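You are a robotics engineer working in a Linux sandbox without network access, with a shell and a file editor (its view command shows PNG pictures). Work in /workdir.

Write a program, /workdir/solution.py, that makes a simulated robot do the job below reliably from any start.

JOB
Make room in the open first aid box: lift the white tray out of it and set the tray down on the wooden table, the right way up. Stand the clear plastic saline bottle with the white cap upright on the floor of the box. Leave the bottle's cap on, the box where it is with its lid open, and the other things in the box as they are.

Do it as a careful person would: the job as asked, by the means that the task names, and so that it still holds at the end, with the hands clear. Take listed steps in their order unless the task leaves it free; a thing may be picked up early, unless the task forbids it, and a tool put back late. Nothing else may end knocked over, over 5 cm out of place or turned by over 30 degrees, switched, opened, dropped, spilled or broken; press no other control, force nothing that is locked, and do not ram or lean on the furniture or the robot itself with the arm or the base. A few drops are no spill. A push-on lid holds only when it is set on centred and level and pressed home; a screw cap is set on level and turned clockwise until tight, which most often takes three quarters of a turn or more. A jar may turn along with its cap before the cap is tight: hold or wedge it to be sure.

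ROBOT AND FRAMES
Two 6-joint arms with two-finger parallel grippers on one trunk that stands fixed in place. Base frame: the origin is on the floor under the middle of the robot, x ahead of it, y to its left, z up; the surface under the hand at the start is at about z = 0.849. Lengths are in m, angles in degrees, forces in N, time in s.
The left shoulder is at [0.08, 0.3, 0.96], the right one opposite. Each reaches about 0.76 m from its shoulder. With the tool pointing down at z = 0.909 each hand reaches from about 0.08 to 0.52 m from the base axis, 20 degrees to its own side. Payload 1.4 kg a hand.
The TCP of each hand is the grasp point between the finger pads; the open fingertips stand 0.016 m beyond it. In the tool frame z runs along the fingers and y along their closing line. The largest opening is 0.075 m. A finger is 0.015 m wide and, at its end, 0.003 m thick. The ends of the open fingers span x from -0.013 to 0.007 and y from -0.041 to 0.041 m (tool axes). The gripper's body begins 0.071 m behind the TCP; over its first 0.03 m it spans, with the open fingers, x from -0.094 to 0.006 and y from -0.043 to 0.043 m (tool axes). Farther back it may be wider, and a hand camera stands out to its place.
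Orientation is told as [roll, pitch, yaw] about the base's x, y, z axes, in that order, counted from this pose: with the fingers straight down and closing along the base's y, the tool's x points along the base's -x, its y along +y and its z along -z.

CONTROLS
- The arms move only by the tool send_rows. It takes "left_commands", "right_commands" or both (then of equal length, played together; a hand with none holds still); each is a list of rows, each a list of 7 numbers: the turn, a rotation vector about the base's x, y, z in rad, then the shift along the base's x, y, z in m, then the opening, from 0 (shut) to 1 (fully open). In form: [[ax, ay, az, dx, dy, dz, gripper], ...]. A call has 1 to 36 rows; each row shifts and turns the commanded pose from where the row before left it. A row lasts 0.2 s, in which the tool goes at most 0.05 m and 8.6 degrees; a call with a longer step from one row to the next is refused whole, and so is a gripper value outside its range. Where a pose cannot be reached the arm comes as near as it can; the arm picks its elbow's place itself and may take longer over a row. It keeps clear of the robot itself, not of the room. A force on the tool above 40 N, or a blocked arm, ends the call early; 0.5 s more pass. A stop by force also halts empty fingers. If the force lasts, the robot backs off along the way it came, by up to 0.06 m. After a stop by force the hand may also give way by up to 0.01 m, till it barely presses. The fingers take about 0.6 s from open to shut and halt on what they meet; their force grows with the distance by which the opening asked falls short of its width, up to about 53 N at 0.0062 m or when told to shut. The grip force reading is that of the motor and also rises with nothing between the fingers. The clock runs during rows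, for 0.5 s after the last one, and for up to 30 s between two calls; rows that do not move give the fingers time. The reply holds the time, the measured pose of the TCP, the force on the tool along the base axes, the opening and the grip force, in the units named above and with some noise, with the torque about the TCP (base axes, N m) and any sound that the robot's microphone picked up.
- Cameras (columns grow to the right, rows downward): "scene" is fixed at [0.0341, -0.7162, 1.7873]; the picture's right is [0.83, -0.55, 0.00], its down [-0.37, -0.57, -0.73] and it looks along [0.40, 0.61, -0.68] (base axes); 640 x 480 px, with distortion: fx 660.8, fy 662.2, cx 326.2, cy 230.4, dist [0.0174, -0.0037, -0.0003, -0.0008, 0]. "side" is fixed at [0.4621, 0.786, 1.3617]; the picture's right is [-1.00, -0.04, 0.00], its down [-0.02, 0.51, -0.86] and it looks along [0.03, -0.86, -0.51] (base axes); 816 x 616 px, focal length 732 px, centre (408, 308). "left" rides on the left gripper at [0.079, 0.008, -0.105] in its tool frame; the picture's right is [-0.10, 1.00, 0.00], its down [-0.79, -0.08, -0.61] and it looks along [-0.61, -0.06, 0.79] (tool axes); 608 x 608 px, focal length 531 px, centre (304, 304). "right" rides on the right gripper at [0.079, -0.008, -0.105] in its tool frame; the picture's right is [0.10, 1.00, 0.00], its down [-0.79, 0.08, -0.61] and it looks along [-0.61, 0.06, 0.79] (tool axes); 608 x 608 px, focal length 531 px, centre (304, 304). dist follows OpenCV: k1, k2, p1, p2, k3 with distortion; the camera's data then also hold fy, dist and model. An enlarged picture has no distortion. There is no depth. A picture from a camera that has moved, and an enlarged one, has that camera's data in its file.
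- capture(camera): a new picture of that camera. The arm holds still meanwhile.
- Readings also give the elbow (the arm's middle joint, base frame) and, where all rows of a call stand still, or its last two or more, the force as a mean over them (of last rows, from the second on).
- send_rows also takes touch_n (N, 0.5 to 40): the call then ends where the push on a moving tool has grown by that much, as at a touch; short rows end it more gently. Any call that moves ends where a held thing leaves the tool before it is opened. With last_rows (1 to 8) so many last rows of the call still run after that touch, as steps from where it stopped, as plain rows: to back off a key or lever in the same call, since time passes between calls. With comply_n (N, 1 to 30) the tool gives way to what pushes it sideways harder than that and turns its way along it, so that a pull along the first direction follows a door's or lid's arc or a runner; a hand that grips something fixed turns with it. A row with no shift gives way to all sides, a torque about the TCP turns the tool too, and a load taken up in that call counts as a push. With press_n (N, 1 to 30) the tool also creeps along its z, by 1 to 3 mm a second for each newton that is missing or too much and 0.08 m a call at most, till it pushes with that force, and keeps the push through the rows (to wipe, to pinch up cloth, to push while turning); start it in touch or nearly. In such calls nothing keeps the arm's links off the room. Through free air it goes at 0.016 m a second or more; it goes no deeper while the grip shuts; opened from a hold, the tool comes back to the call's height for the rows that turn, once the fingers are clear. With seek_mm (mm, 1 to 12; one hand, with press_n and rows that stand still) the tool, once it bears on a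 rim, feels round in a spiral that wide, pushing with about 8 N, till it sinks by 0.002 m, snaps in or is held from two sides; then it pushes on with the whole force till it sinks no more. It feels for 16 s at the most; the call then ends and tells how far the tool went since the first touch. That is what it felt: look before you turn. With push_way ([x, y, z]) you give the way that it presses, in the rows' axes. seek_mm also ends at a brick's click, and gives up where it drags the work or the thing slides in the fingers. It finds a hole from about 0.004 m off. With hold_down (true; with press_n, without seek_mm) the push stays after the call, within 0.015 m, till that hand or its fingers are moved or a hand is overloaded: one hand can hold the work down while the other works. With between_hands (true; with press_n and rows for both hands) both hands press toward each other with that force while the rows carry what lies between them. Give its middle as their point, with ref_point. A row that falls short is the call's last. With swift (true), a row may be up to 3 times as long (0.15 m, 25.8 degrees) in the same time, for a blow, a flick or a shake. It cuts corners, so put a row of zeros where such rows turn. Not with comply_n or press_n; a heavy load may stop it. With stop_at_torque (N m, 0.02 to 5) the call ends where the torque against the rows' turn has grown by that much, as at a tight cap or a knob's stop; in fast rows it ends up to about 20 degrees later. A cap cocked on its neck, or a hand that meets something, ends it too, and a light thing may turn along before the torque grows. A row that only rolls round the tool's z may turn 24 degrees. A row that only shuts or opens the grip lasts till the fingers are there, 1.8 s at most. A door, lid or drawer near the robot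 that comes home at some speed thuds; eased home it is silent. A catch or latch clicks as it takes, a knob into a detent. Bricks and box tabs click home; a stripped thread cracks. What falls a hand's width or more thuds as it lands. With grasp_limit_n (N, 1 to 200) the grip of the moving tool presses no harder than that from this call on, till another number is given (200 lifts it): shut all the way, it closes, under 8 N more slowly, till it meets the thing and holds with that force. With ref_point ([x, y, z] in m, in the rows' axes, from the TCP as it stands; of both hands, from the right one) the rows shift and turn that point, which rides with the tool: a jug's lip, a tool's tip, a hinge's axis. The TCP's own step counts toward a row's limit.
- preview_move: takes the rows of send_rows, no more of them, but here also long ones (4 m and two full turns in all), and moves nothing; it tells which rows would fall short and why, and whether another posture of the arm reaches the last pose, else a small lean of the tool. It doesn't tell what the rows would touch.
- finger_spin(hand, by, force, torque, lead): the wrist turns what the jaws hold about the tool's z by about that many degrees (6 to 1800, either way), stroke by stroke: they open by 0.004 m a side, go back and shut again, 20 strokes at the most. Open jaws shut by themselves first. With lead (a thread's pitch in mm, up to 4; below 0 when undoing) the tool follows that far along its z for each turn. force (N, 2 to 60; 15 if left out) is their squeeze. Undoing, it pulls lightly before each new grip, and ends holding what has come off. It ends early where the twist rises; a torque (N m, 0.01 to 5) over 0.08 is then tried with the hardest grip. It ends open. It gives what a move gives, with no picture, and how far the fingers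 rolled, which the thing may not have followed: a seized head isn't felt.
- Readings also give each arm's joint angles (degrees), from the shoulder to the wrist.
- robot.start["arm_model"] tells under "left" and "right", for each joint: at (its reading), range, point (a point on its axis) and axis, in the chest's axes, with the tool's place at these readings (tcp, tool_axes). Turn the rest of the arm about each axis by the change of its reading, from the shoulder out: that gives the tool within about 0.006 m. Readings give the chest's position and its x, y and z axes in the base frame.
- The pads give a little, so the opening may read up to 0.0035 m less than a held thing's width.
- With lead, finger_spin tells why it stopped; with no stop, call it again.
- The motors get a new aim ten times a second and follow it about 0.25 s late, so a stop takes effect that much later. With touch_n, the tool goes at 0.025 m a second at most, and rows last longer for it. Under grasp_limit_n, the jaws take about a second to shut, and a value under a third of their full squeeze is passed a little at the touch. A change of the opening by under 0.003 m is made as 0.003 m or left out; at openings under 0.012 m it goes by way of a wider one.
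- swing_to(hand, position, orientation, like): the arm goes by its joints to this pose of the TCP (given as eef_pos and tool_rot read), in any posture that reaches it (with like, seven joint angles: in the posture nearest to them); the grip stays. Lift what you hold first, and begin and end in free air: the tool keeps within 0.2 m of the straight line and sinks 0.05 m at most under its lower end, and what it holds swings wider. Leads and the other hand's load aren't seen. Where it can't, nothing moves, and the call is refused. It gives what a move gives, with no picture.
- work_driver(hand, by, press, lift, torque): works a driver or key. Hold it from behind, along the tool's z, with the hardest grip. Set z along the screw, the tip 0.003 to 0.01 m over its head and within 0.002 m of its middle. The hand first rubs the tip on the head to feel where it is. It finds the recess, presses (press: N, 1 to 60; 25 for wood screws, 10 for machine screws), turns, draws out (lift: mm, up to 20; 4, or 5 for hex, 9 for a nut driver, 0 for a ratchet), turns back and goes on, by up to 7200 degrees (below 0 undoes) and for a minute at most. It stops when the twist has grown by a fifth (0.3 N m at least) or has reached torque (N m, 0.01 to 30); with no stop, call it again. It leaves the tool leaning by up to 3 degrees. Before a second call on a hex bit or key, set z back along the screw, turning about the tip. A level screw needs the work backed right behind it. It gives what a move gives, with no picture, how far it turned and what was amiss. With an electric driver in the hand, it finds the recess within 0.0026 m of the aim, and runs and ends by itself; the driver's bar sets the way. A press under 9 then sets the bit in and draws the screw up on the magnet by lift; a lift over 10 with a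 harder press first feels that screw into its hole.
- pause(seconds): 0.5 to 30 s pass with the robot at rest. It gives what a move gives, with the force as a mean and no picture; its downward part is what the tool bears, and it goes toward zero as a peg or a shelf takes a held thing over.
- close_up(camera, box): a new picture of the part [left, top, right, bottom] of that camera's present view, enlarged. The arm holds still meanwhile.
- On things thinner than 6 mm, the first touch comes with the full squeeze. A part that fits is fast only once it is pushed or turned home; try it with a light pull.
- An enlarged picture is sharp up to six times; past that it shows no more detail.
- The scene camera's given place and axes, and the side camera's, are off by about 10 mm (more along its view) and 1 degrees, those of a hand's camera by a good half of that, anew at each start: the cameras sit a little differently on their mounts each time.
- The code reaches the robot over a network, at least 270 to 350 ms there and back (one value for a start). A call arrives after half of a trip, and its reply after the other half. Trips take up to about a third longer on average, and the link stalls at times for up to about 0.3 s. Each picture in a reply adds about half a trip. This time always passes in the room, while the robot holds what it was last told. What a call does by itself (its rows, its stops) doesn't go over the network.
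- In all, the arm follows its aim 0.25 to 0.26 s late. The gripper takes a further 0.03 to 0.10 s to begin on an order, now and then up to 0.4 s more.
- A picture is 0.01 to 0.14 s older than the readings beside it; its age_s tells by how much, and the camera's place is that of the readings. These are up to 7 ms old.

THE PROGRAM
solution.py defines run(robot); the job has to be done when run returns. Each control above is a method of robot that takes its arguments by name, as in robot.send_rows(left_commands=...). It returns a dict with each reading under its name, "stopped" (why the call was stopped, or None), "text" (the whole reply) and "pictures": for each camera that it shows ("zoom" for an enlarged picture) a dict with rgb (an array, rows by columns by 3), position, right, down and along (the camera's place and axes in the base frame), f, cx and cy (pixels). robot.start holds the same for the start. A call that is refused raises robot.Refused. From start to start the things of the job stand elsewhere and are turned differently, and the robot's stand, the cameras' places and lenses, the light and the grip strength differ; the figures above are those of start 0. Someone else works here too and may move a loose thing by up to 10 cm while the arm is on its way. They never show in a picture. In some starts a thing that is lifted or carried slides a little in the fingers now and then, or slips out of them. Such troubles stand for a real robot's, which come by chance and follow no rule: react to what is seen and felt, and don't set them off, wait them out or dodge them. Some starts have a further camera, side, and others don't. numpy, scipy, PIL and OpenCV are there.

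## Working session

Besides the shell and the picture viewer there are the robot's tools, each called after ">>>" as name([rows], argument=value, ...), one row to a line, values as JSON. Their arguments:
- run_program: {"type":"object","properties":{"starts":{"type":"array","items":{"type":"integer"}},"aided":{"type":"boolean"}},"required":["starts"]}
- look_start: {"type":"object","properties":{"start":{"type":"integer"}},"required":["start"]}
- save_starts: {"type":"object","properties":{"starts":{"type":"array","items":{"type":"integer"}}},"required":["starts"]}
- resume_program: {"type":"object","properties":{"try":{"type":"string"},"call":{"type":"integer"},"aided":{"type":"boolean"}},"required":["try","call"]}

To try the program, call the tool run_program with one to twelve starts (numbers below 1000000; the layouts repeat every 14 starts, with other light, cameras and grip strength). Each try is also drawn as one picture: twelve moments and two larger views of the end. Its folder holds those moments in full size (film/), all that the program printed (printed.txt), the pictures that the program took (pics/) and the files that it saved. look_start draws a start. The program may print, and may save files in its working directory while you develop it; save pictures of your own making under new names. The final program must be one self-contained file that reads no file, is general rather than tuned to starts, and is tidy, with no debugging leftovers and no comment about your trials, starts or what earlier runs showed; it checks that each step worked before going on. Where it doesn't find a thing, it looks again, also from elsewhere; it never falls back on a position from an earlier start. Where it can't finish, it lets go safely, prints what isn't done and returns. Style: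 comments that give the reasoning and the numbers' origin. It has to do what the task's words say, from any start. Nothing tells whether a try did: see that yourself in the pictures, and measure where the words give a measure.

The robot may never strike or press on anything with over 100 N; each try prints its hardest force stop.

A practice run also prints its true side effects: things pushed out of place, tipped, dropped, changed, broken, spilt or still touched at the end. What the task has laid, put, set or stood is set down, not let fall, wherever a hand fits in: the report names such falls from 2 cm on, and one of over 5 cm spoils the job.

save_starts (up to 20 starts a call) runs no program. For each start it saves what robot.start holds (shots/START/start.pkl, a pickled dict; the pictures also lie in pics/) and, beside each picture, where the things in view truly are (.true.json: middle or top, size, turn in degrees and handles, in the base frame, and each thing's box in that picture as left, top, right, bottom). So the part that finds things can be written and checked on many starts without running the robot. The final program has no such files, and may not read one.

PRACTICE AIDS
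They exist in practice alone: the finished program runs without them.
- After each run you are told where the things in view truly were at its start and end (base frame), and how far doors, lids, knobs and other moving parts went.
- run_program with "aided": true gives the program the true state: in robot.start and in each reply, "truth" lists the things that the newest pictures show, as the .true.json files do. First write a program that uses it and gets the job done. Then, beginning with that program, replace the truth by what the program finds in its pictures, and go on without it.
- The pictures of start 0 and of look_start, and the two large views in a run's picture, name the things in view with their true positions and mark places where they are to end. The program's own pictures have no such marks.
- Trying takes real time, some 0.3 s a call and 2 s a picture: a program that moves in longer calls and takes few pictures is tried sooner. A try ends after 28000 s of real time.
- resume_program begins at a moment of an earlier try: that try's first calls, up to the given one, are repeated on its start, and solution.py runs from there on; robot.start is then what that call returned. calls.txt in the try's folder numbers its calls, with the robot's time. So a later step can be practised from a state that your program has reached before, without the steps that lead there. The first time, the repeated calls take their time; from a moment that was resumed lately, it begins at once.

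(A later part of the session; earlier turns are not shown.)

```bash
cd /workdir/dev; cat src/60_space.py src/70_body.py
```

```text
# ----------------------------------------------------------------------------
# Where there is room, and ways for the arms through it.
# ----------------------------------------------------------------------------

class Trouble(Exception):
    """A step did not work out; the message says how."""


def tints(colours):
    """Brightness, yellowness and redness as logarithms: shade changes the first only."""
    red, green, blue = np.log(colours).T
    return np.c_[np.log(colours.mean(1)), (red + green) / 2 - blue, red - green]


class Surface:
    """The cells of a level surface that have been seen bare."""

    def __init__(self, low, high, z, cell):
        self.low, self.cell = np.array(low), cell
        grid = np.meshgrid(*(np.arange(a, b, cell) for a, b in zip(low, high)), z, indexing="ij")
        self.points = np.stack(grid, -1).reshape(-1, 3)
        self.bare = np.zeros(grid[0].shape[:2], bool)
        self.mark()

    def patches(self, cells):
        """The cells as a map, without specks and hairlines."""
        return ndimage.binary_opening(cells.reshape(self.bare.shape), np.ones((3, 3)))

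    def mark(self, bare=False, covered=False):
        self.bare = (self.bare | bare) & np.logical_not(covered)
        bare = np.pad(self.bare, 1)
        depth = ndimage.distance_transform_edt(bare) - ndimage.distance_transform_edt(~bare)
        self.room = (depth[1:-1, 1:-1] - 0.5) * self.cell

    def room_at(self, points):
        """Distance to the nearest cell that isn't known to be bare."""
        cells = (points[..., :2] - self.low) / self.cell
        return ndimage.map_coordinates(self.room, np.moveaxis(cells, -1, 0), order=1,
                                       mode="nearest")


class Space:
    MARGIN = 0.025   # kept clear on the way: the arm strays up to a centimetre from its aim
    CLUTTER = 0.035  # height granted to whatever lies where the table wasn't seen bare
    LOW, HIGH = (0.22, -0.56), (0.86, 0.56)  # the part of the room that the work needs

    def __init__(self, world):
        self.world = world
        self.table = Surface(self.LOW, self.HIGH, 0, 5 * MM)
        self.floor = Surface((-0.064, -0.118), (0.064, 0.118), BOX_FLOOR, 2 * MM)
        self.wood = {}  # what each fixed camera saw as wood last time

    def map_table(self, picture, camera):
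        """Mark the table's cells that show wood."""
        local = carry(inv(camera) @ self.world.frame("table"), self.table.points)
        # The table's front edge is wood too, and seems to lie beyond the top. Unlike the
        # top, it doesn't also show behind a point 3 cm lower.
        layers = [local, local - 0.03 * UP @ camera[:3, :3]]
        shown = np.all([picture.contains(picture.project(points)) for points in layers], axis=0)
        top, below = (tints(picture.colours(points)) for points in layers)
        yellow = shown & (top[:, 1] > 0.25)  # wood has about 0.5, white and grey things 0
        if yellow.sum() < 200:
            return
        usual = np.median(top[yellow], axis=0)
        wood = np.all([(tint[:, 0] > usual[0] - 1.1) & (tint[:, 1] > 0.55 * usual[1])
                       & (np.abs(tint[:, 2] - usual[2]) < 0.14) for tint in (top, below)], axis=0)
        covered = False
        if picture.camera in self.wood:
            gone = self.wood[picture.camera] & (top[:, 1] < 0.3 * usual[1])
            gone[gone] = self.world.in_sight(picture, carry(camera, local[gone]))
            covered = self.table.patches(gone)
        if picture.camera not in HANDS:
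            self.wood[picture.camera] = wood & shown
        self.table.mark(self.table.patches(wood & shown), covered)

    def map_floor(self, picture):
        """Mark the cells of the box's floor that show white."""
        box = inv(self.world.frame(f"{picture.camera} camera")) @ self.world.frame("box")
        white = np.median(tints(picture.colours(carry(box, Box.LEDGE[:, :3]))), axis=0)
        local = carry(box, self.floor.points)
        tint = tints(picture.colours(local)) - white
        bare = (picture.contains(picture.project(local)) & (ring_width(self.floor.points) < 0.062)
                & (tint[:, 0] > -0.7) & (norm(tint[:, 1:], axis=1) < 0.12))
        self.floor.mark(self.floor.patches(bare))

    def distance(self, points, but=()):
        """From the table, what lies on it, and the known things except those named."""
        local = carry(inv(self.world.frame("table")), points)
        distances = [local[..., 2], self.HIGH[1] + self.MARGIN - np.abs(points[..., 1]),
                     np.hypot(np.maximum(self.table.room_at(local), 0),
                              np.maximum(local[..., 2] - self.CLUTTER, 0))]
        return np.minimum(np.min(distances, axis=0), self.things_distance(points, but))

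    def things_distance(self, points, but=()):
        distances = [np.ones(points.shape[:-1])]
        for name in set(self.world.things()) - set(but):
            local = carry(inv(self.world.frame(name)), points)
            distances.append(SHAPES[name].distance(local))
            if name == "box":
                distances.append(Box.fittings_distance(local))
        return np.min(distances, axis=0)

    def bulk(self, hand, joints, gap=None, but=()):
        """Balls that cover an arm, and its load unless that is named in but."""
        world, arm, load = self.world, self.world.arms[hand], self.world.load(hand)
        balls = arm.balls(joints, arm.read_gap(world.reading) if gap is None else gap)
        if load in (None, *but):
            return balls
        return np.vstack([balls, carry_balls(arm.tool(joints) @ world.grip(load), LOAD_BALLS[load])])

    def clearance(self, hand, path, gap=None, but=()):
        """The least room round an arm and its load over some postures.

        The things named in but count neither as obstacles nor as a load.
        """
        world, load = self.world, self.world.load(hand)
        balls = np.vstack([self.bulk(hand, joints, gap, but) for joints in path])
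        other = world.arm_balls(other_hand(hand))
        distances = np.minimum(self.distance(balls[:, :3], (*but, load)),
                               (cdist(balls[:, :3], other[:, :3]) - other[:, 3]).min(1))
        return np.min(distances - balls[:, 3])

    def way_up(self, hand, joints, height):
        """Postures a centimetre apart, straight up from this one, leaning where reach demands."""
        arm, path = self.world.arms[hand], [joints]
        axis = np.cross(arm.tool(joints)[:3, 3] - arm.base, UP)
        steps = [np.r_[np.radians(lean) * axis / norm(axis), 0.01 * UP] for lean in (0, 2, 4, 6)]
        for _ in range(round(height / 0.01)):
            higher = [arm.joints(stepped(arm.tool(path[-1]), step), -2) for step in steps]
            path += [joints for joints in higher if joints is not None][:1]
        return path

    def route(self, hand, goal):
        """Postures to pass on the way to a goal: directly, or over what stands between."""
        arm, start = self.world.arms[hand], self.world.joints(hand)

        def raised(joints):
            # Shoulder back and elbow up; the wrist undoes that, so a load stays level.
            for lift, bend in product((0, -10, -22, -38), (0, -12, 12, 28)):
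                via = joints + (0, lift, bend, -lift - bend, 0, 0)
                if lift or bend <= 0:
                    yield np.clip(via, *arm.limits.T) if lift or bend else joints
            yield from self.way_up(hand, joints, 0.12)[4::4]

        @cache
        def passable(a, b, margin):
            steps = int(np.abs(np.subtract(a, b)).max() / 2.5) + 2
            return self.clearance(hand, np.linspace(a, b, steps)) >= margin

        # Near an end that is itself tight, it is enough not to get any tighter.
        first, last = (min(self.MARGIN, self.clearance(hand, [end]) - 2 * MM)
                       for end in (start, goal))
        routes = [[start, a, b, goal] for a, b in product(raised(start), raised(goal))]
        for route in sorted(routes, key=lambda route: norm(np.diff(route, axis=0), axis=1).sum()):
            middle = min(first if route[1] is start else self.MARGIN,
                         last if route[2] is goal else self.MARGIN, self.MARGIN)
            if all(passable(tuple(a), tuple(b), margin) for a, b, margin
                   in zip(route, route[1:], (first, max(middle, 0.7 * self.MARGIN), last))):
                return route
        raise Trouble(f"the {hand} arm has no free way")

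    def viewpoint(self, hand, target, distance, eye=UP):
        """A posture whose camera sees the target, as nearly as it can from that side."""
        arm = self.world.arms[hand]
        mount = inv(self.world.frame(f"{hand} camera")) @ self.world.frame(hand)
        # The fingers fill the picture's lower half, so the target goes 13 degrees higher.
        mount = pose(turn("x", -13)) @ mount
        postures = []
        for slope, bearing, roll in product(range(0, 61, 6), range(-90, 91, 15),
                                            range(-90, 91, 15)):
            axes = turn("z", bearing) @ turn("y", -slope) @ TOOL_DOWN @ turn("z", 90 + roll)
            joints = arm.joints(pose(axes, target - distance * axes[:, 2]) @ mount, spare=3)
            if joints is not None:
                awkward = norm(joints[4:] - (90, 0)) / 600
                postures.append((norm(axes[:, 2] + eye / norm(eye)) + awkward, joints))
        for _, joints in sorted(postures, key=lambda posture: posture[0]):
            if self.clearance(hand, [joints]) > self.MARGIN + 0.01:
                return joints
        return None


# ----------------------------------------------------------------------------
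# Moving and taking pictures.
# ----------------------------------------------------------------------------

class Body:
    PARK = np.array([0.0, -50, 120, 55, 90, 0])  # folded back, high and off the table
    # From the readings: the degrees by which each joint trails its aim because of friction,
    # the degrees by which it yields to a newton metre, and the things' weights in N.
    FRICTION = np.array([0.15, 0.6, 0.5, 0.4, 0.2, 0.2])
    YIELD = np.array([0.7, 0.7, 0.9, 5, 5, 5])
    WEIGHT = {None: 0, "tray": 0.4, "bottle": 1.8}

    def __init__(self, robot, world, space):
        self.robot, self.world, self.space = robot, world, space
        # Rows count from the commanded pose, so that is kept here, as joint angles.
        self.aim = {hand: arm.read_joints(robot.start) for hand, arm in world.arms.items()}
        # The aim leads the joints: for friction, for the weight borne, and for what is left.
        self.drag, self.sag = ({hand: np.zeros(6) for hand in HANDS} for _ in range(2))
        self.borne = {hand: 0 for hand in HANDS}
        self.gap = {hand: FULL_GAP for hand in HANDS}
        self.fixed_cameras = sorted(set(robot.start["pictures"]) - set(HANDS))

    def play(self, hand, aims, **options):
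        """Send one row for each aim."""
        arm = self.world.arms[hand]
        for first in range(0, len(aims), 36):
            some = aims[first:first + 36]
            poses = [arm.tool(aim) for aim in (self.aim[hand], *some)]
            rows = [[*step_between(a, b).tolist(), float(self.gap[hand] / FULL_GAP)]
                    for a, b in zip(poses, poses[1:])]
            try:
                reply = self.robot.send_rows(**{f"{hand}_commands": rows}, **options)
            except self.robot.Refused as refusal:
                raise Trouble(f"a move was refused: {refusal}") from refusal
            self.world.follow(reply)
            self.aim[hand] = some[-1]
            if reply["stopped"]:  # the robot now holds the pose that it measured
                self.aim[hand], self.borne[hand] = arm.read_joints(reply), 0
                self.sag[hand] = self.drag[hand] = np.zeros(6)
                raise Trouble(reply["stopped"])

    def trace(self, hand, postures, pace, touching=False):
        """Pass through true postures, easing in and out, at about pace metres a row.

        With touching, the load is expected to come to rest on something on the way.
        """
        arm, errors = self.world.arms[hand], self.world.joint_errors(hand)
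        path = np.vstack([np.linspace(a, b, int(np.abs(a - b).max()) + 2)
                          for a, b in zip(postures, postures[1:])])
        poses = [arm.tool(joints) for joints in path]
        steps = np.array([step_between(a, b) for a, b in zip(poses, poses[1:])])
        # A row may go 0.05 m or 0.15 rad, so a radian counts as a third of a metre.
        run = np.r_[0, np.cumsum(np.maximum(norm(steps[:, :3], axis=1) / 3,
                                            norm(steps[:, 3:], axis=1)) + 1e-9)]
        times = np.linspace(0, 1, int(run[-1] / pace) + 3)
        eased = run[-1] * times ** 2 * (3 - 2 * times)
        path = np.stack([np.interp(eased, run, angles) for angles in path.T], 1) - errors
        weight, aims = 0 if touching else self.WEIGHT[self.world.load(hand)], []
        for before, joints in zip(path, path[1:]):
            self.drag[hand] = np.clip(self.drag[hand] + 0.7 * (joints - before),
                                      -self.FRICTION, self.FRICTION)
            self.borne[hand] += np.clip(weight - self.borne[hand], -0.3, 0.3)
            aims.append(joints + self.drag[hand] + self.sag[hand]
                        - self.YIELD * self.borne[hand] * arm.levers(joints))
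        self.play(hand, aims + aims[-1:])
        if not touching:  # part of a miss is chance, so only part of it is learnt
            self.sag[hand] = self.sag[hand] + 0.7 * (path[-1] - arm.read_joints(self.world.reading))

    def straight(self, hand, tool, pace, touching=False):
        """Take the tool toward a true pose in a straight line. Returns the step that is left."""
        start = self.world.frame(hand)
        step = step_between(start, tool)
        self.trace(hand, [self.posture(hand, stepped(start, step * part))
                          for part in np.linspace(0, 1, 9)], pace, touching)
        return step_between(self.world.frame(hand), tool)

    def posture(self, hand, tool):
        joints = self.world.arms[hand].joints(tool, spare=-3)
        if joints is None:
            raise Trouble(f"the {hand} arm can't reach")
        return joints

    def move(self, hand, tool, within=0.015, pace=0.008):
        """A straight move, repeated till friction leaves the tool within that distance."""
        sag, rest = self.sag[hand], step_between(self.world.frame(hand), tool)
        for _ in range(4):
            if norm(rest[3:]) + 0.1 * norm(rest[:3]) < within:  # a load is about 0.1 m long
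                return
            asked, rest = rest[3:], self.straight(hand, tool, pace)
            # Friction and a load account for a centimetre or so, and yield to a second try.
            if norm(rest[3:]) > 0.025 or norm(asked - rest[3:]) < 0.4 * (norm(asked) - 0.012):
                self.sag[hand] = sag
                raise Trouble(f"something is in the {hand} hand's way")

    def travel(self, hand, joints):
        self.trace(hand, self.space.route(hand, joints), 0.016 if self.world.load(hand) else 0.028)

    def park(self, hand):
        if norm(self.world.joints(hand) - self.PARK) > 8:
            self.travel(hand, self.PARK)

    def park_free_hands(self):
        for hand in HANDS:
            if not self.world.load(hand):
                self.park(hand)

    def rise(self, hand):
        """Go straight up till the hand is higher than the bottle, wherever that stands."""
        path = self.space.way_up(hand, self.world.joints(hand), 0.2)
        lowest = [np.min(balls[:, 2] - balls[:, 3])
                  for balls in (self.space.bulk(hand, joints) for joints in path)]
        enough = self.world.frame("table")[2, 3] + BOTTLE_HEIGHT + self.space.MARGIN
        last = np.argmax(np.minimum(lowest, enough))
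        if last:
            self.trace(hand, path[:last + 1], 0.012)

    def fingers(self, hand, gap, **options):
        """Open or shut the fingers, and wait for them. Returns the gap that they reach."""
        self.gap[hand] = min(gap, FULL_GAP)
        self.play(hand, [self.aim[hand]] * 4, **options)
        return self.world.arms[hand].read_gap(self.world.reading)

    def picture(self, camera, of=None):
        """A camera's picture, enlarged round a thing if one is named and in view."""
        if of and camera not in HANDS:
            lens = self.robot.start["pictures"][camera]
            middle = carry(inv(self.world.frame(f"{camera} camera")) @ self.world.frame(of),
                           SHAPES[of].MIDDLE)
            size = np.array(np.shape(lens["rgb"])[1::-1])
            centre = lens["f"] * middle[:2] / middle[2] + (lens["cx"], lens["cy"])
            # Threefold at most: beyond that, rounded white edges blur over too many pixels.
            half = size / 2 * np.clip(2 * lens["f"] * (SHAPES[of].SIZE + 0.03) / middle[2] / size[1],
                                      1 / 3, 1)
            centre = np.clip(centre, half, size - half)
            if half[0] < 0.45 * size[0]:
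                box = np.r_[centre - half, centre + half].astype(int).tolist()
                reply = self.robot.close_up(camera=camera, box=box)
                return Picture(camera, reply["pictures"]["zoom"])
        return Picture(camera, self.robot.capture(camera=camera)["pictures"][camera])
```

```bash
cd /workdir/dev; cat src/80_eyes.py src/85_plans.py
```

```text
# ----------------------------------------------------------------------------
# Looking for things and for room.
# ----------------------------------------------------------------------------

def bottle_attitudes(tilts, floor):
    """The bottle tipped every way, its foot's edge on the floor, its middle over the origin."""
    attitudes = []
    for tilt in tilts:
        sine = np.sin(np.radians(tilt))
        for yaw in np.linspace(0, 360, int(1 + 48 * sine), endpoint=False):
            axes = turn("z", yaw) @ turn("y", tilt)
            attitudes.append(pose(axes, (*-(axes @ Bottle.MIDDLE)[:2], floor + BOTTLE_RADIUS * sine)))
    return attitudes


class Eyes:
    def __init__(self, world, space, body):
        self.world, self.space, self.body = world, space, body
        self.calibrated = set()  # the hands whose camera has had a good sight of the box
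        self.fallen = set()      # the things that have left the fingers, and may lie any way

    def look(self, camera, name, stray=1):
        """A new sight of a known thing; the box, if in view, steadies the camera first."""
        picture = self.body.picture(camera, name)
        if name != "box" and camera in HANDS:
            self.steady(picture)
        return self.world.sight(picture, name, stray)

    def steady(self, picture):
        """Learn where a hand's camera is from the box. Seen flat, its rings run together."""
        world = self.world
        return ("box" in world.things()
                and (world.frame(f"{picture.camera} camera")[2, 3]
                     > world.frame("box")[2, 3] + BOX_RIM + 0.06)
                and world.sight(picture, "box", stray=0))

    def confirm(self, name, stray=1):
        """True if a fixed camera sees the thing, False if one should, else None."""
        sights = [self.look(camera, name, stray) for camera in self.body.fixed_cameras]
        return max((sight for sight in sights if sight is not None), default=None)

    def view_with(self, hand, target, distance, eye):
        """A picture of a place from a free hand, or None if it can't be had."""
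        if self.world.load(hand):
            return None
        if not self.world.load(other_hand(hand)):
            self.body.park(other_hand(hand))
        joints = self.space.viewpoint(hand, target, distance, eye)
        if joints is None:
            return None
        self.body.travel(hand, joints)
        if self.body.gap[hand] < FULL_GAP:  # open fingers leave the picture's middle free
            self.body.fingers(hand, FULL_GAP)
        return self.body.picture(hand)

    def calibrate(self, hand):
        """Show an arm much of the box first: an unsure camera could mistake a corner of it."""
        for distance in (0.3, 0.38):
            if hand not in self.calibrated and "box" in self.world.things():
                target = carry(self.world.frame("box"), (0, 0.03 * self.world.arms[hand].side, 0.1))
                picture = self.view_with(hand, target, distance, (-1, 0, 3))
                if picture and self.steady(picture):
                    self.calibrated.add(hand)

    def view(self, target, distance=0.33, eye=UP):
        """A picture of a place from the nearer hand that can take it, or None."""
        for hand in sorted(HANDS, key=lambda hand: norm(self.world.arms[hand].base - target)):
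            self.calibrate(hand)
            picture = self.view_with(hand, target, distance, eye)
            if picture:
                self.steady(picture)
                return picture
        return None

    def locate(self, name):
        """Bring a thing's pose up to date, from as many views as it takes."""
        world = self.world
        if name in world.things():
            if self.confirm(name) or self.inspect(name):
                return
            world.forget(name)
        for any_way in sorted({name in self.fallen, True}):
            for camera in self.body.fixed_cameras:
                for around in [None] if name == "box" else ["box", None]:
                    if (self.search(self.body.picture(camera, around), name, around, any_way)
                            and self.confirm(name) and (not any_way or self.inspect(name))):
                        return
                    world.forget(name)
            if name != "box":
                picture = self.view(carry(world.frame("box"), (0, 0.03, 0.05)))
                if (picture and self.search(picture.halved(), name, "box", any_way)
                        and world.sight(picture, name)):
                    return
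                world.forget(name)
            for y in (-0.15, 0.1, 0.35, -0.4):
                picture = self.view(np.array([0.5, y, TABLE_Z + 0.05]), 0.42, (-1, 0, 1.3))
                if (picture and self.search(picture.halved(), name, None, any_way)
                        and world.sight(picture, name)):
                    return
                world.forget(name)
        raise Trouble(f"the {name} is nowhere to be seen")

    def inspect(self, name):
        """A close look at a known thing with a hand's camera."""
        picture = self.view(carry(self.world.frame(name), SHAPES[name].MIDDLE), 0.28, (-1, 0, 2))
        return picture and self.world.sight(picture, name)

    def search(self, picture, name, around, any_way):
        """Find a thing in one picture: in the box if around says so, else on the table."""
        world = self.world

        def anywhere(parent, attitudes, *region):
            return [(parent, frame) for frame in world.guesses(picture, name, attitudes, *region)]

        if around is None:
            # The box's lid opens away from the robot.
            yaws = {"box": range(-60, 61, 6), "tray": range(0, 360, 8), "bottle": [0]}[name]
            region = self.space.LOW, self.space.HIGH
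            guesses = anywhere("table", [pose(turn("z", yaw)) for yaw in yaws], *region)
            if any_way and name == "bottle":
                guesses += anywhere("table", bottle_attitudes([90], 0), *region)
        elif name == "tray":
            guesses = [("box", world.frame("box") @ pose(turn("z", yaw), (0, y * MM, BOX_LEDGE)))
                       for yaw in (0, 180) for y in np.linspace(-TRAY_SEAT, TRAY_SEAT, 11)]
        elif any_way:
            middle = world.frame("box")[:2, 3]
            region = middle - (0.06, 0.1), middle + (0.06, 0.1), 0.04
            guesses = (anywhere("box", bottle_attitudes([0], BOX_FLOOR), *region)
                       + anywhere("askew", bottle_attitudes(range(10, 91, 10), BOX_FLOOR), *region))
        else:
            return False
        return world.adopt(picture, name, guesses)

    def survey_table(self, places):
        """Look down on the table at some places, given in the box's frame."""
        world, views = self.world, []
        for x, y in places:
            picture = self.view(carry(world.frame("box"), (x, y, 0)), 0.36)
            if picture:
                views.append((picture,
                              inv(world.frame("box")) @ world.frame(f"{picture.camera} camera")))
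        # Later sights still shift the whole estimate, so the views are tied to the box.
        for picture, camera in views:
            self.space.map_table(picture, world.frame("box") @ camera)
        self.body.park_free_hands()
        self.glance_at_table()

    def glance_at_table(self):
        for camera in self.body.fixed_cameras:
            self.space.map_table(self.body.picture(camera), self.world.frame(f"{camera} camera"))

    def survey_floor(self):
        """Look down into both ends of the box."""
        self.space.floor.mark(covered=True)
        for y in (0.075, -0.075):
            picture = self.view(carry(self.world.frame("box"), (0, y, 0)))
            if picture:
                self.space.map_floor(picture)
        self.body.park_free_hands()


# ----------------------------------------------------------------------------
# Choosing grips and places.
# ----------------------------------------------------------------------------

# A pose in a parent's frame, and the height from which to come straight down on it.
Place = namedtuple("Place", "parent frame hover")
# A grip is the thing's pose in the tool's frame.
Plan = namedtuple("Plan", "name hand grip place")

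HOVER = 0.06  # lifts the tray clear of the rim, and a load clear of the clutter
# The fingers' opening round a thing: the tray's narrow compartment is 35 mm wide.
OPEN = {"tray": 0.028, "bottle": 0.06}


class Planner:
    def __init__(self, world, space):
        self.world, self.space = world, space

    def grips(self, hand, name):
        """The grips that the hand can reach, each with how awkward it is."""
        arm, frame = self.world.arms[hand], self.world.frame(name)
        if name == "tray":
            # Pinch the cross divider beside the lengthwise one, the tips 4 mm off the floor.
            holds = [(yaw, lean, (x * MM, DIVIDER_Y, 23.5 * MM), lean + abs(x) / 3)
                     for yaw, xs in ((0, (-30, -42)), (180, (30, 42)))
                     for lean, x in product(range(20, 49, 4), xs)]
        else:
            # Only the cap stands out of the box, and it is the bottle's stiffest part. A
            # leaning pad reaches less far down, so the TCP goes lower then.
            if tilt_of(frame) < 10:
                toward = heading(frame[:3, :3].T @ (frame[:3, 3] - arm.base))
                ways = product(toward + np.array([0, 20, -20, 40, -40]), range(25, 76, 5), [25])
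            else:  # fallen: the fingers close level, and lean as the box will need it
                ways = product(heading(frame[2]) + np.array([0, 180]), range(-75, 76, 5), [65])
            holds = [(yaw, lean, UP * np.interp(lean, (30, 60), (0.133, 0.129)), abs(lean - best))
                     for yaw, lean, best in ways]
        for yaw, lean, at, awkward in holds:
            tool = pose(tool_axes(yaw, lean), at)
            joints = arm.joints(frame @ tool)
            if joints is not None:
                yield awkward + norm(joints[4:] - (90, 0)) / 3, hand, inv(tool)

    def can_descend(self, hand, name, tool, hover, play):
        """Whether the tool can come straight down on a pose, also if it leans play degrees less."""
        arm = self.world.arms[hand]
        top = shifted(tool, UP * hover)
        if arm.joints(top, 3) is None or arm.joints(top @ pose(turn("y", play)), 1) is None:
            return False
        path = [arm.joints(shifted(tool, UP * z), 3) for z in np.linspace(0, hover, 5)]
        return (all(joints is not None for joints in path)
                and self.space.clearance(hand, path, OPEN[name], but=[name]) > (4 + play / 2) * MM)

    def first_served(self, hand, name, grip, places, play=0):
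        """The first of the places on which the hand can set a thing that it holds so."""
        for place in places:
            goal, yaws = self.world.frame(place.parent) @ place.frame, [0]
            if name == "bottle":  # it is round, so the hand may come from where it likes
                natural = (heading(goal[:3, 3] - self.world.arms[hand].base)
                           - heading((goal @ inv(grip))[:3, 1]) + 90)
                yaws = [natural + yaw for yaw in sorted(range(-120, 121, 20), key=abs)]
            for about in (pose(turn("z", yaw)) for yaw in yaws):
                if self.can_descend(hand, name, goal @ about @ inv(grip), place.hover, play):
                    return place._replace(frame=place.frame @ about)
        return None

    def plan(self, name, places):
        """A hand and a grip that serve both the thing and the best place they can, or None."""
        frame = self.world.frame(name)
        grips = sorted((grip for hand in HANDS for grip in self.grips(hand, name)),
                       key=lambda grip: grip[0])
        options = [(hand, grip) for _, hand, grip in grips
                   if self.can_descend(hand, name, frame @ inv(grip), HOVER, 3)]
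        for play in (8, 3):  # keep reach to spare for a slide in the fingers
            for place, (hand, grip) in product(places, options):
                if self.first_served(hand, name, grip, [place], play):
                    return Plan(name, hand, grip, place)
        return None

    def table_room(self, name):
        """For each cell of the table, the distance to the nearest thing but this one."""
        surface = self.space.table
        points = carry(self.world.frame("table"), surface.points)
        return np.min([surface.room.ravel(),  # the box is widest at its rim
                       *(self.space.things_distance(points + UP * z, [name]) for z in (0.02, 0.11))],
                      axis=0)

    def is_free(self, name, place):
        """Whether a place on the table is still bare."""
        under = SHAPES[name].distance(carry(inv(place.frame), self.space.table.points + 0.01 * UP))
        return self.table_room(name)[under < MM].min() > 5 * MM

    def table_places(self, name, near, spare=0.01, reserved=None):
        """Places with that much bare table all round, the roomiest and nearest first."""
        surface, room = self.space.table, self.table_room(name)
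        if reserved:
            room = np.minimum(room, Tray.distance(carry(inv(reserved.frame), surface.points)) / 2)
        room = room.reshape(surface.room.shape).astype(np.float32)
        points = carry(self.world.frame("table"), surface.points).reshape(*room.shape, 3)
        reach = np.min([norm(points - arm.base, axis=2) for arm in self.world.arms.values()], 0)
        ticks = np.arange(-20, 21) * surface.cell
        patch = np.stack(np.meshgrid(ticks, ticks, 0.01, indexing="ij"), -1)[:, :, 0]
        sample, ranked = (np.indices(room.shape) % 5 == 0).all(0), []
        for yaw in range(-180, 180, 10) if name == "tray" else [0]:
            footprint = SHAPES[name].distance(patch @ turn("z", yaw)) < MM
            around = cv2.erode(room, footprint.astype(np.uint8))
            # A millimetre of room is worth 3 cm of way or 20 degrees of turning.
            merit = np.minimum(around, 0.032) - norm(points - near, axis=2) / 30 - abs(yaw) / 20 * MM
            peaks = merit == ndimage.maximum_filter(merit, 3)
            for cell in np.flatnonzero((peaks | sample) & (around > spare) & (reach < 0.68)):
                hover = HOVER if around.flat[cell] > self.space.MARGIN else BOTTLE_HEIGHT + 0.015
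                ranked.append((merit.flat[cell],
                               Place("table", pose(turn("z", yaw), surface.points[cell]), hover)))
        return [place for _, place in sorted(ranked, key=lambda entry: -entry[0])]

    def floor_places(self):
        """Places for the bottle on the box's bare floor, the roomiest first."""
        floor = self.space.floor
        room = ndimage.gaussian_filter(floor.room, 2).ravel()
        return [Place("box", pose(at=floor.points[cell]), BOX_RIM + 0.022)
                for cell in np.argsort(-room)[:40:4] if floor.room.flat[cell] > BOTTLE_RADIUS]

    def place_without_bottle(self):
        """Where the tray could go if the bottle were not in the way, or None."""
        world, table = self.world, self.space.table
        under = Bottle.distance(carry(inv(world.frame("bottle")) @ world.frame("table"), table.points))
        table.mark(bare=(under < 0.015).reshape(table.bare.shape))  # it stands on bare table
        link = world.links.pop("bottle")
        plan = self.plan("tray", self.table_places("tray", world.frame("tray")[:3, 3]))
        world.links["bottle"] = link
        return plan and plan.place
```

```bash
cd /workdir/dev; cat src/90_job.py devlog.py ed.py lib.py sv.py pm.py t6.py; ls ../runs
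```

```text
# ----------------------------------------------------------------------------
# The job.
# ----------------------------------------------------------------------------

class Job:
    SQUEEZE = 22  # N: over ten times the full bottle's weight, and far from the 53 N at hand
    # The gaps that the fingers read on the 2 mm divider and on the 28 mm cap.
    HELD = {"tray": (1 * MM, 6 * MM), "bottle": (22 * MM, 34 * MM)}

    def __init__(self, robot):
        self.world = World(robot.start)
        self.space = Space(self.world)
        self.body = Body(robot, self.world, self.space)
        self.eyes = Eyes(self.world, self.space, self.body)
        self.planner = Planner(self.world, self.space)
        self.plan = None  # the move under way
        for hand in HANDS:
            self.world.sight_fingers(Picture(hand, robot.start["pictures"][hand]))

    # -- handling

    def pick(self):
        world, body = self.world, self.body
        name, hand, grip, _ = self.plan

        def tool(above):
            return shifted(world.frame(name) @ inv(grip), UP * above)

        self.eyes.calibrate(hand)
        body.fingers(hand, OPEN[name])
        body.travel(hand, body.posture(hand, tool(HOVER)))
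        # Look before every stage: the thing may have been moved meanwhile.
        for above, below in ((HOVER, 0.03), (0.03, 0), (0, 0)):
            before = tool(0)[:3, 3]
            seen = self.eyes.look(hand, name)
            if not seen:
                seen = self.eyes.confirm(name) or seen
            if seen is False or norm(tool(0)[:3, 3] - before) > 0.008 + above / 4:
                world.forget(name)
                raise Trouble(f"the {name} is not where it was")
            body.move(hand, tool(above), within=3 * MM + above / 20)
            body.move(hand, tool(below), within=2.5 * MM + below / 20)
        body.fingers(hand, 0, grasp_limit_n=self.SQUEEZE)
        if not self.holds(hand, name):
            raise Trouble(f"the fingers missed the {name}")
        away = np.zeros(3)
        if (name, world.parent(name)) == ("tray", "box"):  # off the box's end wall
            away = -6 * MM * world.frame(name)[:3, 1]
        world.take(hand, name)
        body.move(hand, shifted(world.frame(hand), UP * HOVER + away), pace=0.005)

    def holds(self, hand, name):
        """Whether the fingers have shut on something of this thing's width."""
        arm, (least, most) = self.world.arms[hand], self.HELD[name]
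        for _ in range(3):
            if arm.read_squeeze(self.world.reading) < self.SQUEEZE / 3:  # they are still closing
                self.body.fingers(hand, 0)
        return least < arm.read_gap(self.world.reading) < most

    def check_load(self, hand, name):
        """Feel that the thing is still in the fingers, and see how it sits there now."""
        if not self.holds(hand, name):
            raise Trouble(f"the {name} has left the fingers")
        picture = self.body.picture(hand)
        self.eyes.steady(picture)
        near = self.world.sight(picture, name)
        if near is False:
            near = self.world.sight(picture, name, stray=3)
        # Once the grip is known, what the fixed cameras see tells of the arm alone.
        far = self.eyes.confirm(name, stray=3 if near is False else 0)
        if not (near or far) and False in (near, far):
            raise Trouble(f"the {name} is not seen in the fingers")

    def places_for(self, name):
        """The planned place, and others in case the grip has slid or the place is taken."""
        planner, planned = self.planner, self.plan.place
        near = (self.world.frame(planned.parent) @ planned.frame)[:3, 3]
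        if planned.parent == "box":
            yield from planner.floor_places()
            near = self.handy_spot()
        elif planner.is_free(name, planned):
            yield planned
        yield from planner.table_places(name, near)

    def check_place(self, name, place):
        """Make sure that nothing has been moved while the load was on its way."""
        for other in self.world.things():
            if other != name and self.eyes.confirm(other) is False:
                self.world.forget(other)
                raise Trouble(f"the {other} is not where it was")
        if place.parent == "table":
            self.eyes.glance_at_table()
            if not self.planner.is_free(name, place):
                raise Trouble(f"the place for the {name} is taken")

    def put_down(self):
        world, body = self.world, self.body
        name, hand = self.plan[:2]
        self.check_load(hand, name)
        place = self.planner.first_served(hand, name, world.grip(name), self.places_for(name))
        if place is None:
            raise Trouble(f"no place for the {name} is within reach")

        def tool(above):
            goal = world.frame(place.parent) @ place.frame
            return shifted(goal @ inv(world.grip(name)), UP * above)

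        body.travel(hand, body.posture(hand, tool(place.hover)))
        self.check_place(name, place)
        heights = [place.hover, *(z for z in (0.085, 0.04, 0.012) if z < place.hover - 0.03)]
        for above, below in zip(heights, heights[1:] + [0.01]):
            self.check_load(hand, name)
            body.move(hand, tool(above), within=5 * MM)
            body.move(hand, tool(below), within=4 * MM + below / 20, pace=0.006)
        # Joint friction swamps the force reading at such small loads, so the touch is told
        # from the hand staying behind its aim. The soft arm then presses with a newton or two.
        for depth in (0.006, 0.012, 0.018):
            behind = -body.straight(hand, tool(-depth), 0.002, touching=True)[5]
            if behind > 0.004:
                break
        print("touch", depth, step_between(tool(0), world.frame(hand))[3:] / MM)
        self.check_load(hand, name)
        height = (inv(world.frame(place.parent) @ place.frame) @ world.frame(name))[2, 3]
        if behind < 0.004 or height > 0.012:
            raise Trouble(f"the {name} has not come to rest on its place")
        body.fingers(hand, 0.8 * OPEN[name])
        world.release(name, place.parent)
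        body.rise(hand)

    # -- what to do next

    def tray_is_out(self):
        return self.world.parent("tray") == "table"

    def bottle_is_in(self):
        return self.world.parent("bottle") == "box"

    def plan_tray(self):
        """Take the tray to the table; where there is no room for it, make some first."""
        planner, world = self.planner, self.world
        # Beside the box's ends first, then all round it, and then a tighter place will do.
        for views, spare in (([(-0.03, 0.2), (-0.07, -0.2)], 0.022),
                             ([(0.07, 0.26), (-0.12, 0.24), (-0.17, 0), (-0.07, -0.33)], 0.014)):
            self.eyes.survey_table(views)
            plan = planner.plan("tray", planner.table_places("tray", world.frame("tray")[:3, 3], spare))
            if plan:
                return plan
        reserved = planner.place_without_bottle()
        return reserved and planner.plan("bottle", planner.table_places(
            "bottle", self.handy_spot(), reserved=reserved))

    def plan_bottle(self):
        """Take the bottle to the box; if no one grip serves both ends, stand it nearer first."""
        planner = self.planner
        self.eyes.survey_floor()
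        self.eyes.glance_at_table()
        return (planner.plan("bottle", planner.floor_places())
                or planner.plan("bottle", planner.table_places("bottle", self.handy_spot())))

    def handy_spot(self):
        """A point that the arm nearer the box reaches with ease, toward the other arm."""
        box = self.world.frame("box")[:3, 3]
        arm = min(self.world.arms.values(), key=lambda arm: norm(arm.base - box))
        return arm.base + turn("z", -40 * arm.side) @ (0.45, 0, 0)

    def step(self):
        """See how things stand, and make the move that comes next. True if none is left."""
        world = self.world
        for hand in HANDS:
            self.get_clear(hand)
        self.body.park_free_hands()
        for name in SHAPES:
            if world.parent(name) not in HANDS:
                self.eyes.locate(name)
        if not any(world.load(hand) for hand in HANDS):
            if self.tray_is_out() and self.bottle_is_in():
                return True
            self.plan = self.plan_bottle() if self.tray_is_out() else self.plan_tray()
            if self.plan is None:
                raise Trouble("no grip and place go together")
            self.pick()
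        self.put_down()
        return False

    def get_clear(self, hand):
        """From wherever a hand has stopped: settle what it holds, and raise it."""
        world, body, name = self.world, self.body, self.world.load(hand)
        if name and not self.holds(hand, name):
            world.forget(name)
            self.eyes.fallen.add(name)
        if not world.load(hand) and body.gap[hand] == 0:
            body.fingers(hand, world.arms[hand].read_gap(world.reading) + 0.02)
        body.rise(hand)

    def give_up(self):
        """Lower what is still held till it rests, let it go, and take the hands away."""
        world, body = self.world, self.body
        for hand in HANDS:
            name = world.load(hand)
            if name:
                with suppress(Trouble):  # which is the touch, or the end of the reach
                    for _ in range(20):
                        body.move(hand, shifted(world.frame(hand), -0.025 * UP), pace=0.004)
                world.forget(name)
            with suppress(Trouble):
                self.get_clear(hand)
                body.park(hand)
        if not self.tray_is_out():
            print("Not done: the tray has not been seen standing on the table.")
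        if not self.bottle_is_in():
            print("Not done: the bottle has not been seen standing in the box.")


def run(robot):
    job = Job(robot)
    for _ in range(8):  # the job takes three steps; the others are for troubles
        try:
            if job.step():
                print("Done: the tray is on the table and the bottle stands in the box.")
                return
        except Trouble as trouble:
            print(f"Trouble: {trouble}.")
    job.give_up()


# ---- development logging (not part of the final program)
import pickle, time, traceback, sys, zlib
np.set_printoptions(precision=1, suppress=True, linewidth=200)
_LOG = open('log.txt', 'w'); _N = [0]; _JOB = []; _TRUTH = {}
def _log(*a):
    print(*a, file=_LOG, flush=True)
def _f6(s): return np.r_[np.degrees(s[:3]), s[3:] * 1e3]
class _Robot:
    def __init__(s, robot):
        s.r = robot; s.start = robot.start; s.Refused = robot.Refused
        if NOSIDE: s.start = dict(s.start, pictures={k: v for k, v in s.start['pictures'].items() if k != 'side'})
        s.save('start', {}, s.start)
    def save(s, name, kw, r):
        pickle.dump((name, kw, r), open(f'c{_N[0]:03d}.pkl', 'wb')); _N[0] += 1
    def __getattr__(s, name):
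        def f(**kw):
            r = getattr(s.r, name)(**kw); s.save(name, kw, r)
            who = '<'.join(fr.name for fr in traceback.extract_stack()[::-1][1:6] if fr.name not in ('play', '_trace', 'trace', '<listcomp>', '_picture', 'picture'))
            o = f'[{_N[0]-1}] {name} {who} '
            if name == 'send_rows':
                h = 'left' if 'left_commands' in kw else 'right'
                o += f"{h} n={len(kw[h+'_commands'])} t={r['time']} F={r[h+'_wrist_force']} gap={r[h+'_finger_gap']} gf={r[h+'_gripper_force']} " + (f"STOP {r['stopped']}" if r['stopped'] else '')
                o += ' '.join(l for l in r['text'].split('\n') if 'sound' in l or 'hear' in l or 'thud' in l)
            else: o += str(kw.get('camera', ''))
            _log(o); return r
        return f
def _wrap(cls, name):
    def deco(f):
        old = getattr(cls, name)
        def g(*a, **k): return f(old, *a, **k)
        g.__code__ = g.__code__.replace(co_name='play'); setattr(cls, name, g)
    return deco
@_wrap(Body, 'trace')
def _trace(old, s, hand, postures, pace, *aa, **k):
    r = old(s, hand, postures, pace, *aa, **k); a = s.world.arms[hand]
    _log('     miss', _f6(step_between(a.tool(postures[-1]), s.world.frame(hand))), 'q', s.world.joints(hand).round(), 'lead', s.aim[hand] - a.read_joints(s.world.reading), 'at', s.world.frame(hand)[:3, 3] * 1e3)
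    return r
@_wrap(Body, 'picture')
def _picture(old, s, *a, **k):
    p = old(s, *a, **k); p.n = _N[0] - 1; return p
_FIT = [None]; _Q = []; _S = []
@_wrap(World, 'fit')
def _fit(old, s, *a, **k):
    _FIT[0] = old(s, *a, **k); _Q.append(_FIT[0][0] if _FIT[0] else 0); return _FIT[0]
def _snap(s): return dict(slots=dict(s.slots), links=dict(s.links), state=s.state.copy(), covariance=s.covariance.copy(), reading={k: v for k, v in s.reading.items() if k != 'pictures'})
@_wrap(World, 'sight')
def _sight(old, s, picture, name, *a, **k):
    _FIT[0] = None; t = time.process_time(); b = _snap(s); cam = picture.camera + ' camera'; A = inv(s.frame(cam)) @ s.frame(name); W = s.frame(name)
    r = old(s, picture, name, *a, **k); B = inv(s.frame(cam)) @ s.frame(name); T = s.frame(name)
    if r is None: return r
    _S.append((getattr(picture, 'n', None), picture.camera, name, r, b, _snap(s), _FIT[0] and _FIT[0][0]))
    _log(f'   sight#{len(_S)-1} {picture.camera} {name}@{s.links[name][0]} {r} q={_FIT[0][0] if _FIT[0] else -1:.2f} rel', _f6(untwist(inv(A) @ B)), 'now', T[:3, 3] * 1e3, f'yaw {heading(T[:,0]):.1f} tilt {tilt_of(T):.1f}' + (f' tcp {inv(s.grip(name))[:3,3]*1e3} lean {180-tilt_of(s.grip(name)):.0f}' if s.parent(name) in HANDS else ''))
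    return r
@_wrap(World, 'adopt')
def _adopt(old, s, picture, name, *a, **k):
    t = time.process_time(); del _Q[:]; r = old(s, picture, name, *a, **k); _log(f'   adopt {picture.camera} {name} {r}', [round(float(q), 2) for q in sorted(_Q)[::-1][:6]], f'{time.process_time()-t:.1f}s'); return r
@_wrap(Planner, 'plan')
def _plan(old, s, name, places, *a, **k):
    t = time.process_time(); r = old(s, name, places, *a, **k)
    _log(f'PLAN {name} places={len(places)}', r and (r.hand, round(180 - tilt_of(r.grip)), r.place.parent, r.place.frame[:3, 3] * 1e3, round(heading(r.place.frame[:, 0])), round(r.place.hover, 3)), f'{time.process_time()-t:.1f}s', 'errors', s.world.joint_errors('left'), s.world.joint_errors('right'))
    pickle.dump((s.space.table.bare, s.space.floor.bare, _snap(s.world), r and (r.hand, r.grip, tuple(r.place))), open(f'plan{_N[0]:03d}_{name}.pkl', 'wb'))
    return r
@_wrap(Space, 'route')
def _route(old, s, hand, goal):
    t = time.process_time(); r = old(s, hand, goal); _log('   route', (r[1] - r[0])[1:3], (r[2] - r[3])[1:3], f'{time.process_time()-t:.1f}s'); return r
_print = print
def print(*a, **k):
    _print(*a, **k)
    if 'file' not in k: _print('PRINT', *a, file=_LOG, flush=True)
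_run = run
def run(robot):
    t = time.time()
    try: _run(_Robot(robot))
    except Exception: print(traceback.format_exc()[-900:])
    pickle.dump(_S, open('sights.pkl', 'wb'))
    print(f'calls {_N[0]} real {time.time()-t:.0f}s cpu {time.process_time():.0f}s')
def sub(f,a,b,n=1):
    import glob
    f=glob.glob(f'/workdir/dev/src/{f}*.py')[0] if isinstance(f,int) else f
    s=open(f).read(); assert a in s,(f,a); open(f,'w').write(s.replace(a,b) if n==0 else s.replace(a,b,n))
def between(n,a,b,new):
    import glob
    f=glob.glob(f'/workdir/dev/src/{n}*.py')[0] if isinstance(n,int) else n; s=open(f).read(); i=s.index(a); j=s.index(b,i) if b else len(s); open(f,'w').write(s[:i]+new+s[j:])
import glob,pickle,time,sys
_src=''.join(open(f).read() for f in sorted(glob.glob('/workdir/dev/src/*.py')))
import os
if open('/workdir/dev/_all.py').read()!=_src: open(f'/tmp/_all{os.getpid()}','w').write(_src); os.system(f'cp /tmp/_all{os.getpid()} /workdir/dev/_all.{os.getpid()}; mv /workdir/dev/_all.{os.getpid()} /workdir/dev/_all.py')
from _all import *
import _all
from util import calls,mont,tget,shot,tool_of,cam_of
from m1 import boxT
def show(pic,T,E,k=1,gamma=.7,im=None,col=(255,0,0)):
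    if im is None: im=cv2.resize((255*(pic.rgb/255.)**gamma).astype(np.uint8),None,fx=k,fy=k,interpolation=cv2.INTER_CUBIC)
    for u in pic.project(carry(T,E[:,:3])):
        if np.abs(u).max()<3000: cv2.circle(im,tuple(int(x) for x in np.round(((u+.5)*k-.5)*16)),14,col,-1,cv2.LINE_AA,4)
    return im
# sv.py run ids... : draw sights (before = blue, after = red)
from lib import *
def load(d):
    d=glob.glob(f'/workdir/runs/{d}')[0]; return d,pickle.load(open(d+'/sights.pkl','rb')),pickle.load(open(d+'/c000.pkl','rb'))[2]
def world_at(st,snap):
    w=World(st); w.slots=dict(snap['slots']); w.links=dict(snap['links']); w.state=snap['state'].copy(); w.covariance=snap['covariance'].copy(); w.reading=snap['reading']; return w
def pic_of(d,n):
    name,kw,r=pickle.load(open(f'{d}/c{n:03d}.pkl','rb')); return Picture(kw['camera'],list(r['pictures'].values())[0])
if __name__=='__main__':
    d,S,st=load(sys.argv[1]); ims=[]
    for i in sys.argv[2:]:
        if i[0]=='c': ims.append(pic_of(d,int(i[1:])).rgb); continue
        n,cam,name,r,b,a,q=S[int(i)]; pic=pic_of(d,n); im=None
        for snap,col in ((b,(0,80,255)),(a,(255,0,0))):
            w=world_at(st,snap); F=inv(w.frame(cam+' camera'))@w.frame(name); E=SHAPES[name].edges(inv(F)[:3,3]); E=E[w.in_sight(pic,carry(w.frame(name),E[:,:3]),name)]
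            im=show(pic,F,E,im=im,col=col,gamma=.9)
        cv2.putText(im,f'{i} {cam} {name} {r} {q or 0:.2f}',(5,20),0,.6,(0,255,0),2); ims.append(im)
    mont(ims,min(3,len(ims)) if len(ims)!=4 else 2,'a')
# pm.py run... : draw the plan maps
from sv import *
def job_at(d,f):
    st=pickle.load(open(d+'/c000.pkl','rb'))[2]
    class R: start=st
    j=Job(R); tb,fb,snap,plan=pickle.load(open(f,'rb')); w=j.world
    w.slots=dict(snap['slots']); w.links=dict(snap['links']); w.state=snap['state'].copy(); w.covariance=snap['covariance'].copy(); w.reading=snap['reading']
    j.space.table.mark(tb); j.space.floor.mark(fb); return j,plan
def draw(j,plan,name='tray'):
    s=j.space.table; P=carry(j.world.frame('table'),s.points); im=np.zeros((*s.bare.shape,3),np.uint8); im[s.bare]=(200,160,90)
    for n in j.world.things():
        for z in (0.02,0.11): im[(SHAPES[n].distance(carry(inv(j.world.frame(n)),P+UP*z))<0).reshape(s.bare.shape)]=(255,255,255) if n!='tray' else (150,150,255)
    if plan: im[(SHAPES[name].distance(carry(inv(j.world.frame(plan[2][0])@plan[2][1]),P+UP*0.02))<0).reshape(s.bare.shape)]=(0,255,0)
    return cv2.resize(im[::-1,::-1],None,fx=3,fy=3,interpolation=cv2.INTER_NEAREST)
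if __name__=='__main__':
    ims=[]
    for r in sys.argv[1:]:
        d=glob.glob(f'/workdir/runs/{r}')[0]; f=sorted(glob.glob(d+'/plan*tray.pkl'))[0]; j,plan=job_at(d,f); im=draw(j,plan); cv2.putText(im,r,(5,20),0,.6,(0,255,0),2); ims.append(im)
    mont(ims,2,'a')
from pm import *
np.set_printoptions(precision=3,suppress=True,linewidth=220)
d,S,st=load('008_start7'); j,plan=job_at(d,sorted(glob.glob(d+'/plan*bottle.pkl'))[0]); w=j.world
def park(w):
    w.reading=dict(w.reading)
    for h in HANDS: w.reading[h+'_joint angles']=[0,-50,0,120,55,90,0]
r0=w.reading; w.reading=pickle.load(open(d+'/c089.pkl','rb'))[2]; B=w.links['bottle']; Bf=w.frame('bottle')
for n in (94,95):
    for around in ('box',None):
        w.forget('bottle'); t=time.time(); r=j.eyes.search(pic_of(d,n),'bottle',around,True); print(n,around,r,r and (w.parent('bottle'),w.frame('bottle')[:3,2:].T),time.time()-t)
    j.space.map_table(pic_of(d,n),w.frame(pic_of(d,n).camera+' camera'))
park(w); P=j.planner
def both():
    t=time.time(); r=P.plan('bottle',P.floor_places()) or P.plan('bottle',P.table_places('bottle',j.handy_spot()))
    return r and (r.hand,round(180-tilt_of(r.grip)),w.arms[r.hand].joints(w.frame('bottle')@inv(r.grip)).round(),r.place.parent,r.place.frame[:3,3]),round(time.time()-t,1)
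print(both())
for at in ((.42,-.17),(.42,-.3)):
  for A in bottle_attitudes([90],0)[::4]:
    w.put('bottle','table',w.frame('table')@shifted(A,(*at,0)),0); print(at,round(heading(A[:,2])),*both())
w.put('bottle','table',Bf,0); print(both())
002_start5
003_start0
003_start5
005_start0
006_start0
007_start0
007_start1
007_start5
008_start1
008_start2
008_start3
008_start5
008_start6
008_start7
009_start10
009_start11
009_start12
009_start13
009_start2
009_start3
009_start4
009_start5
009_start8
009_start9
```

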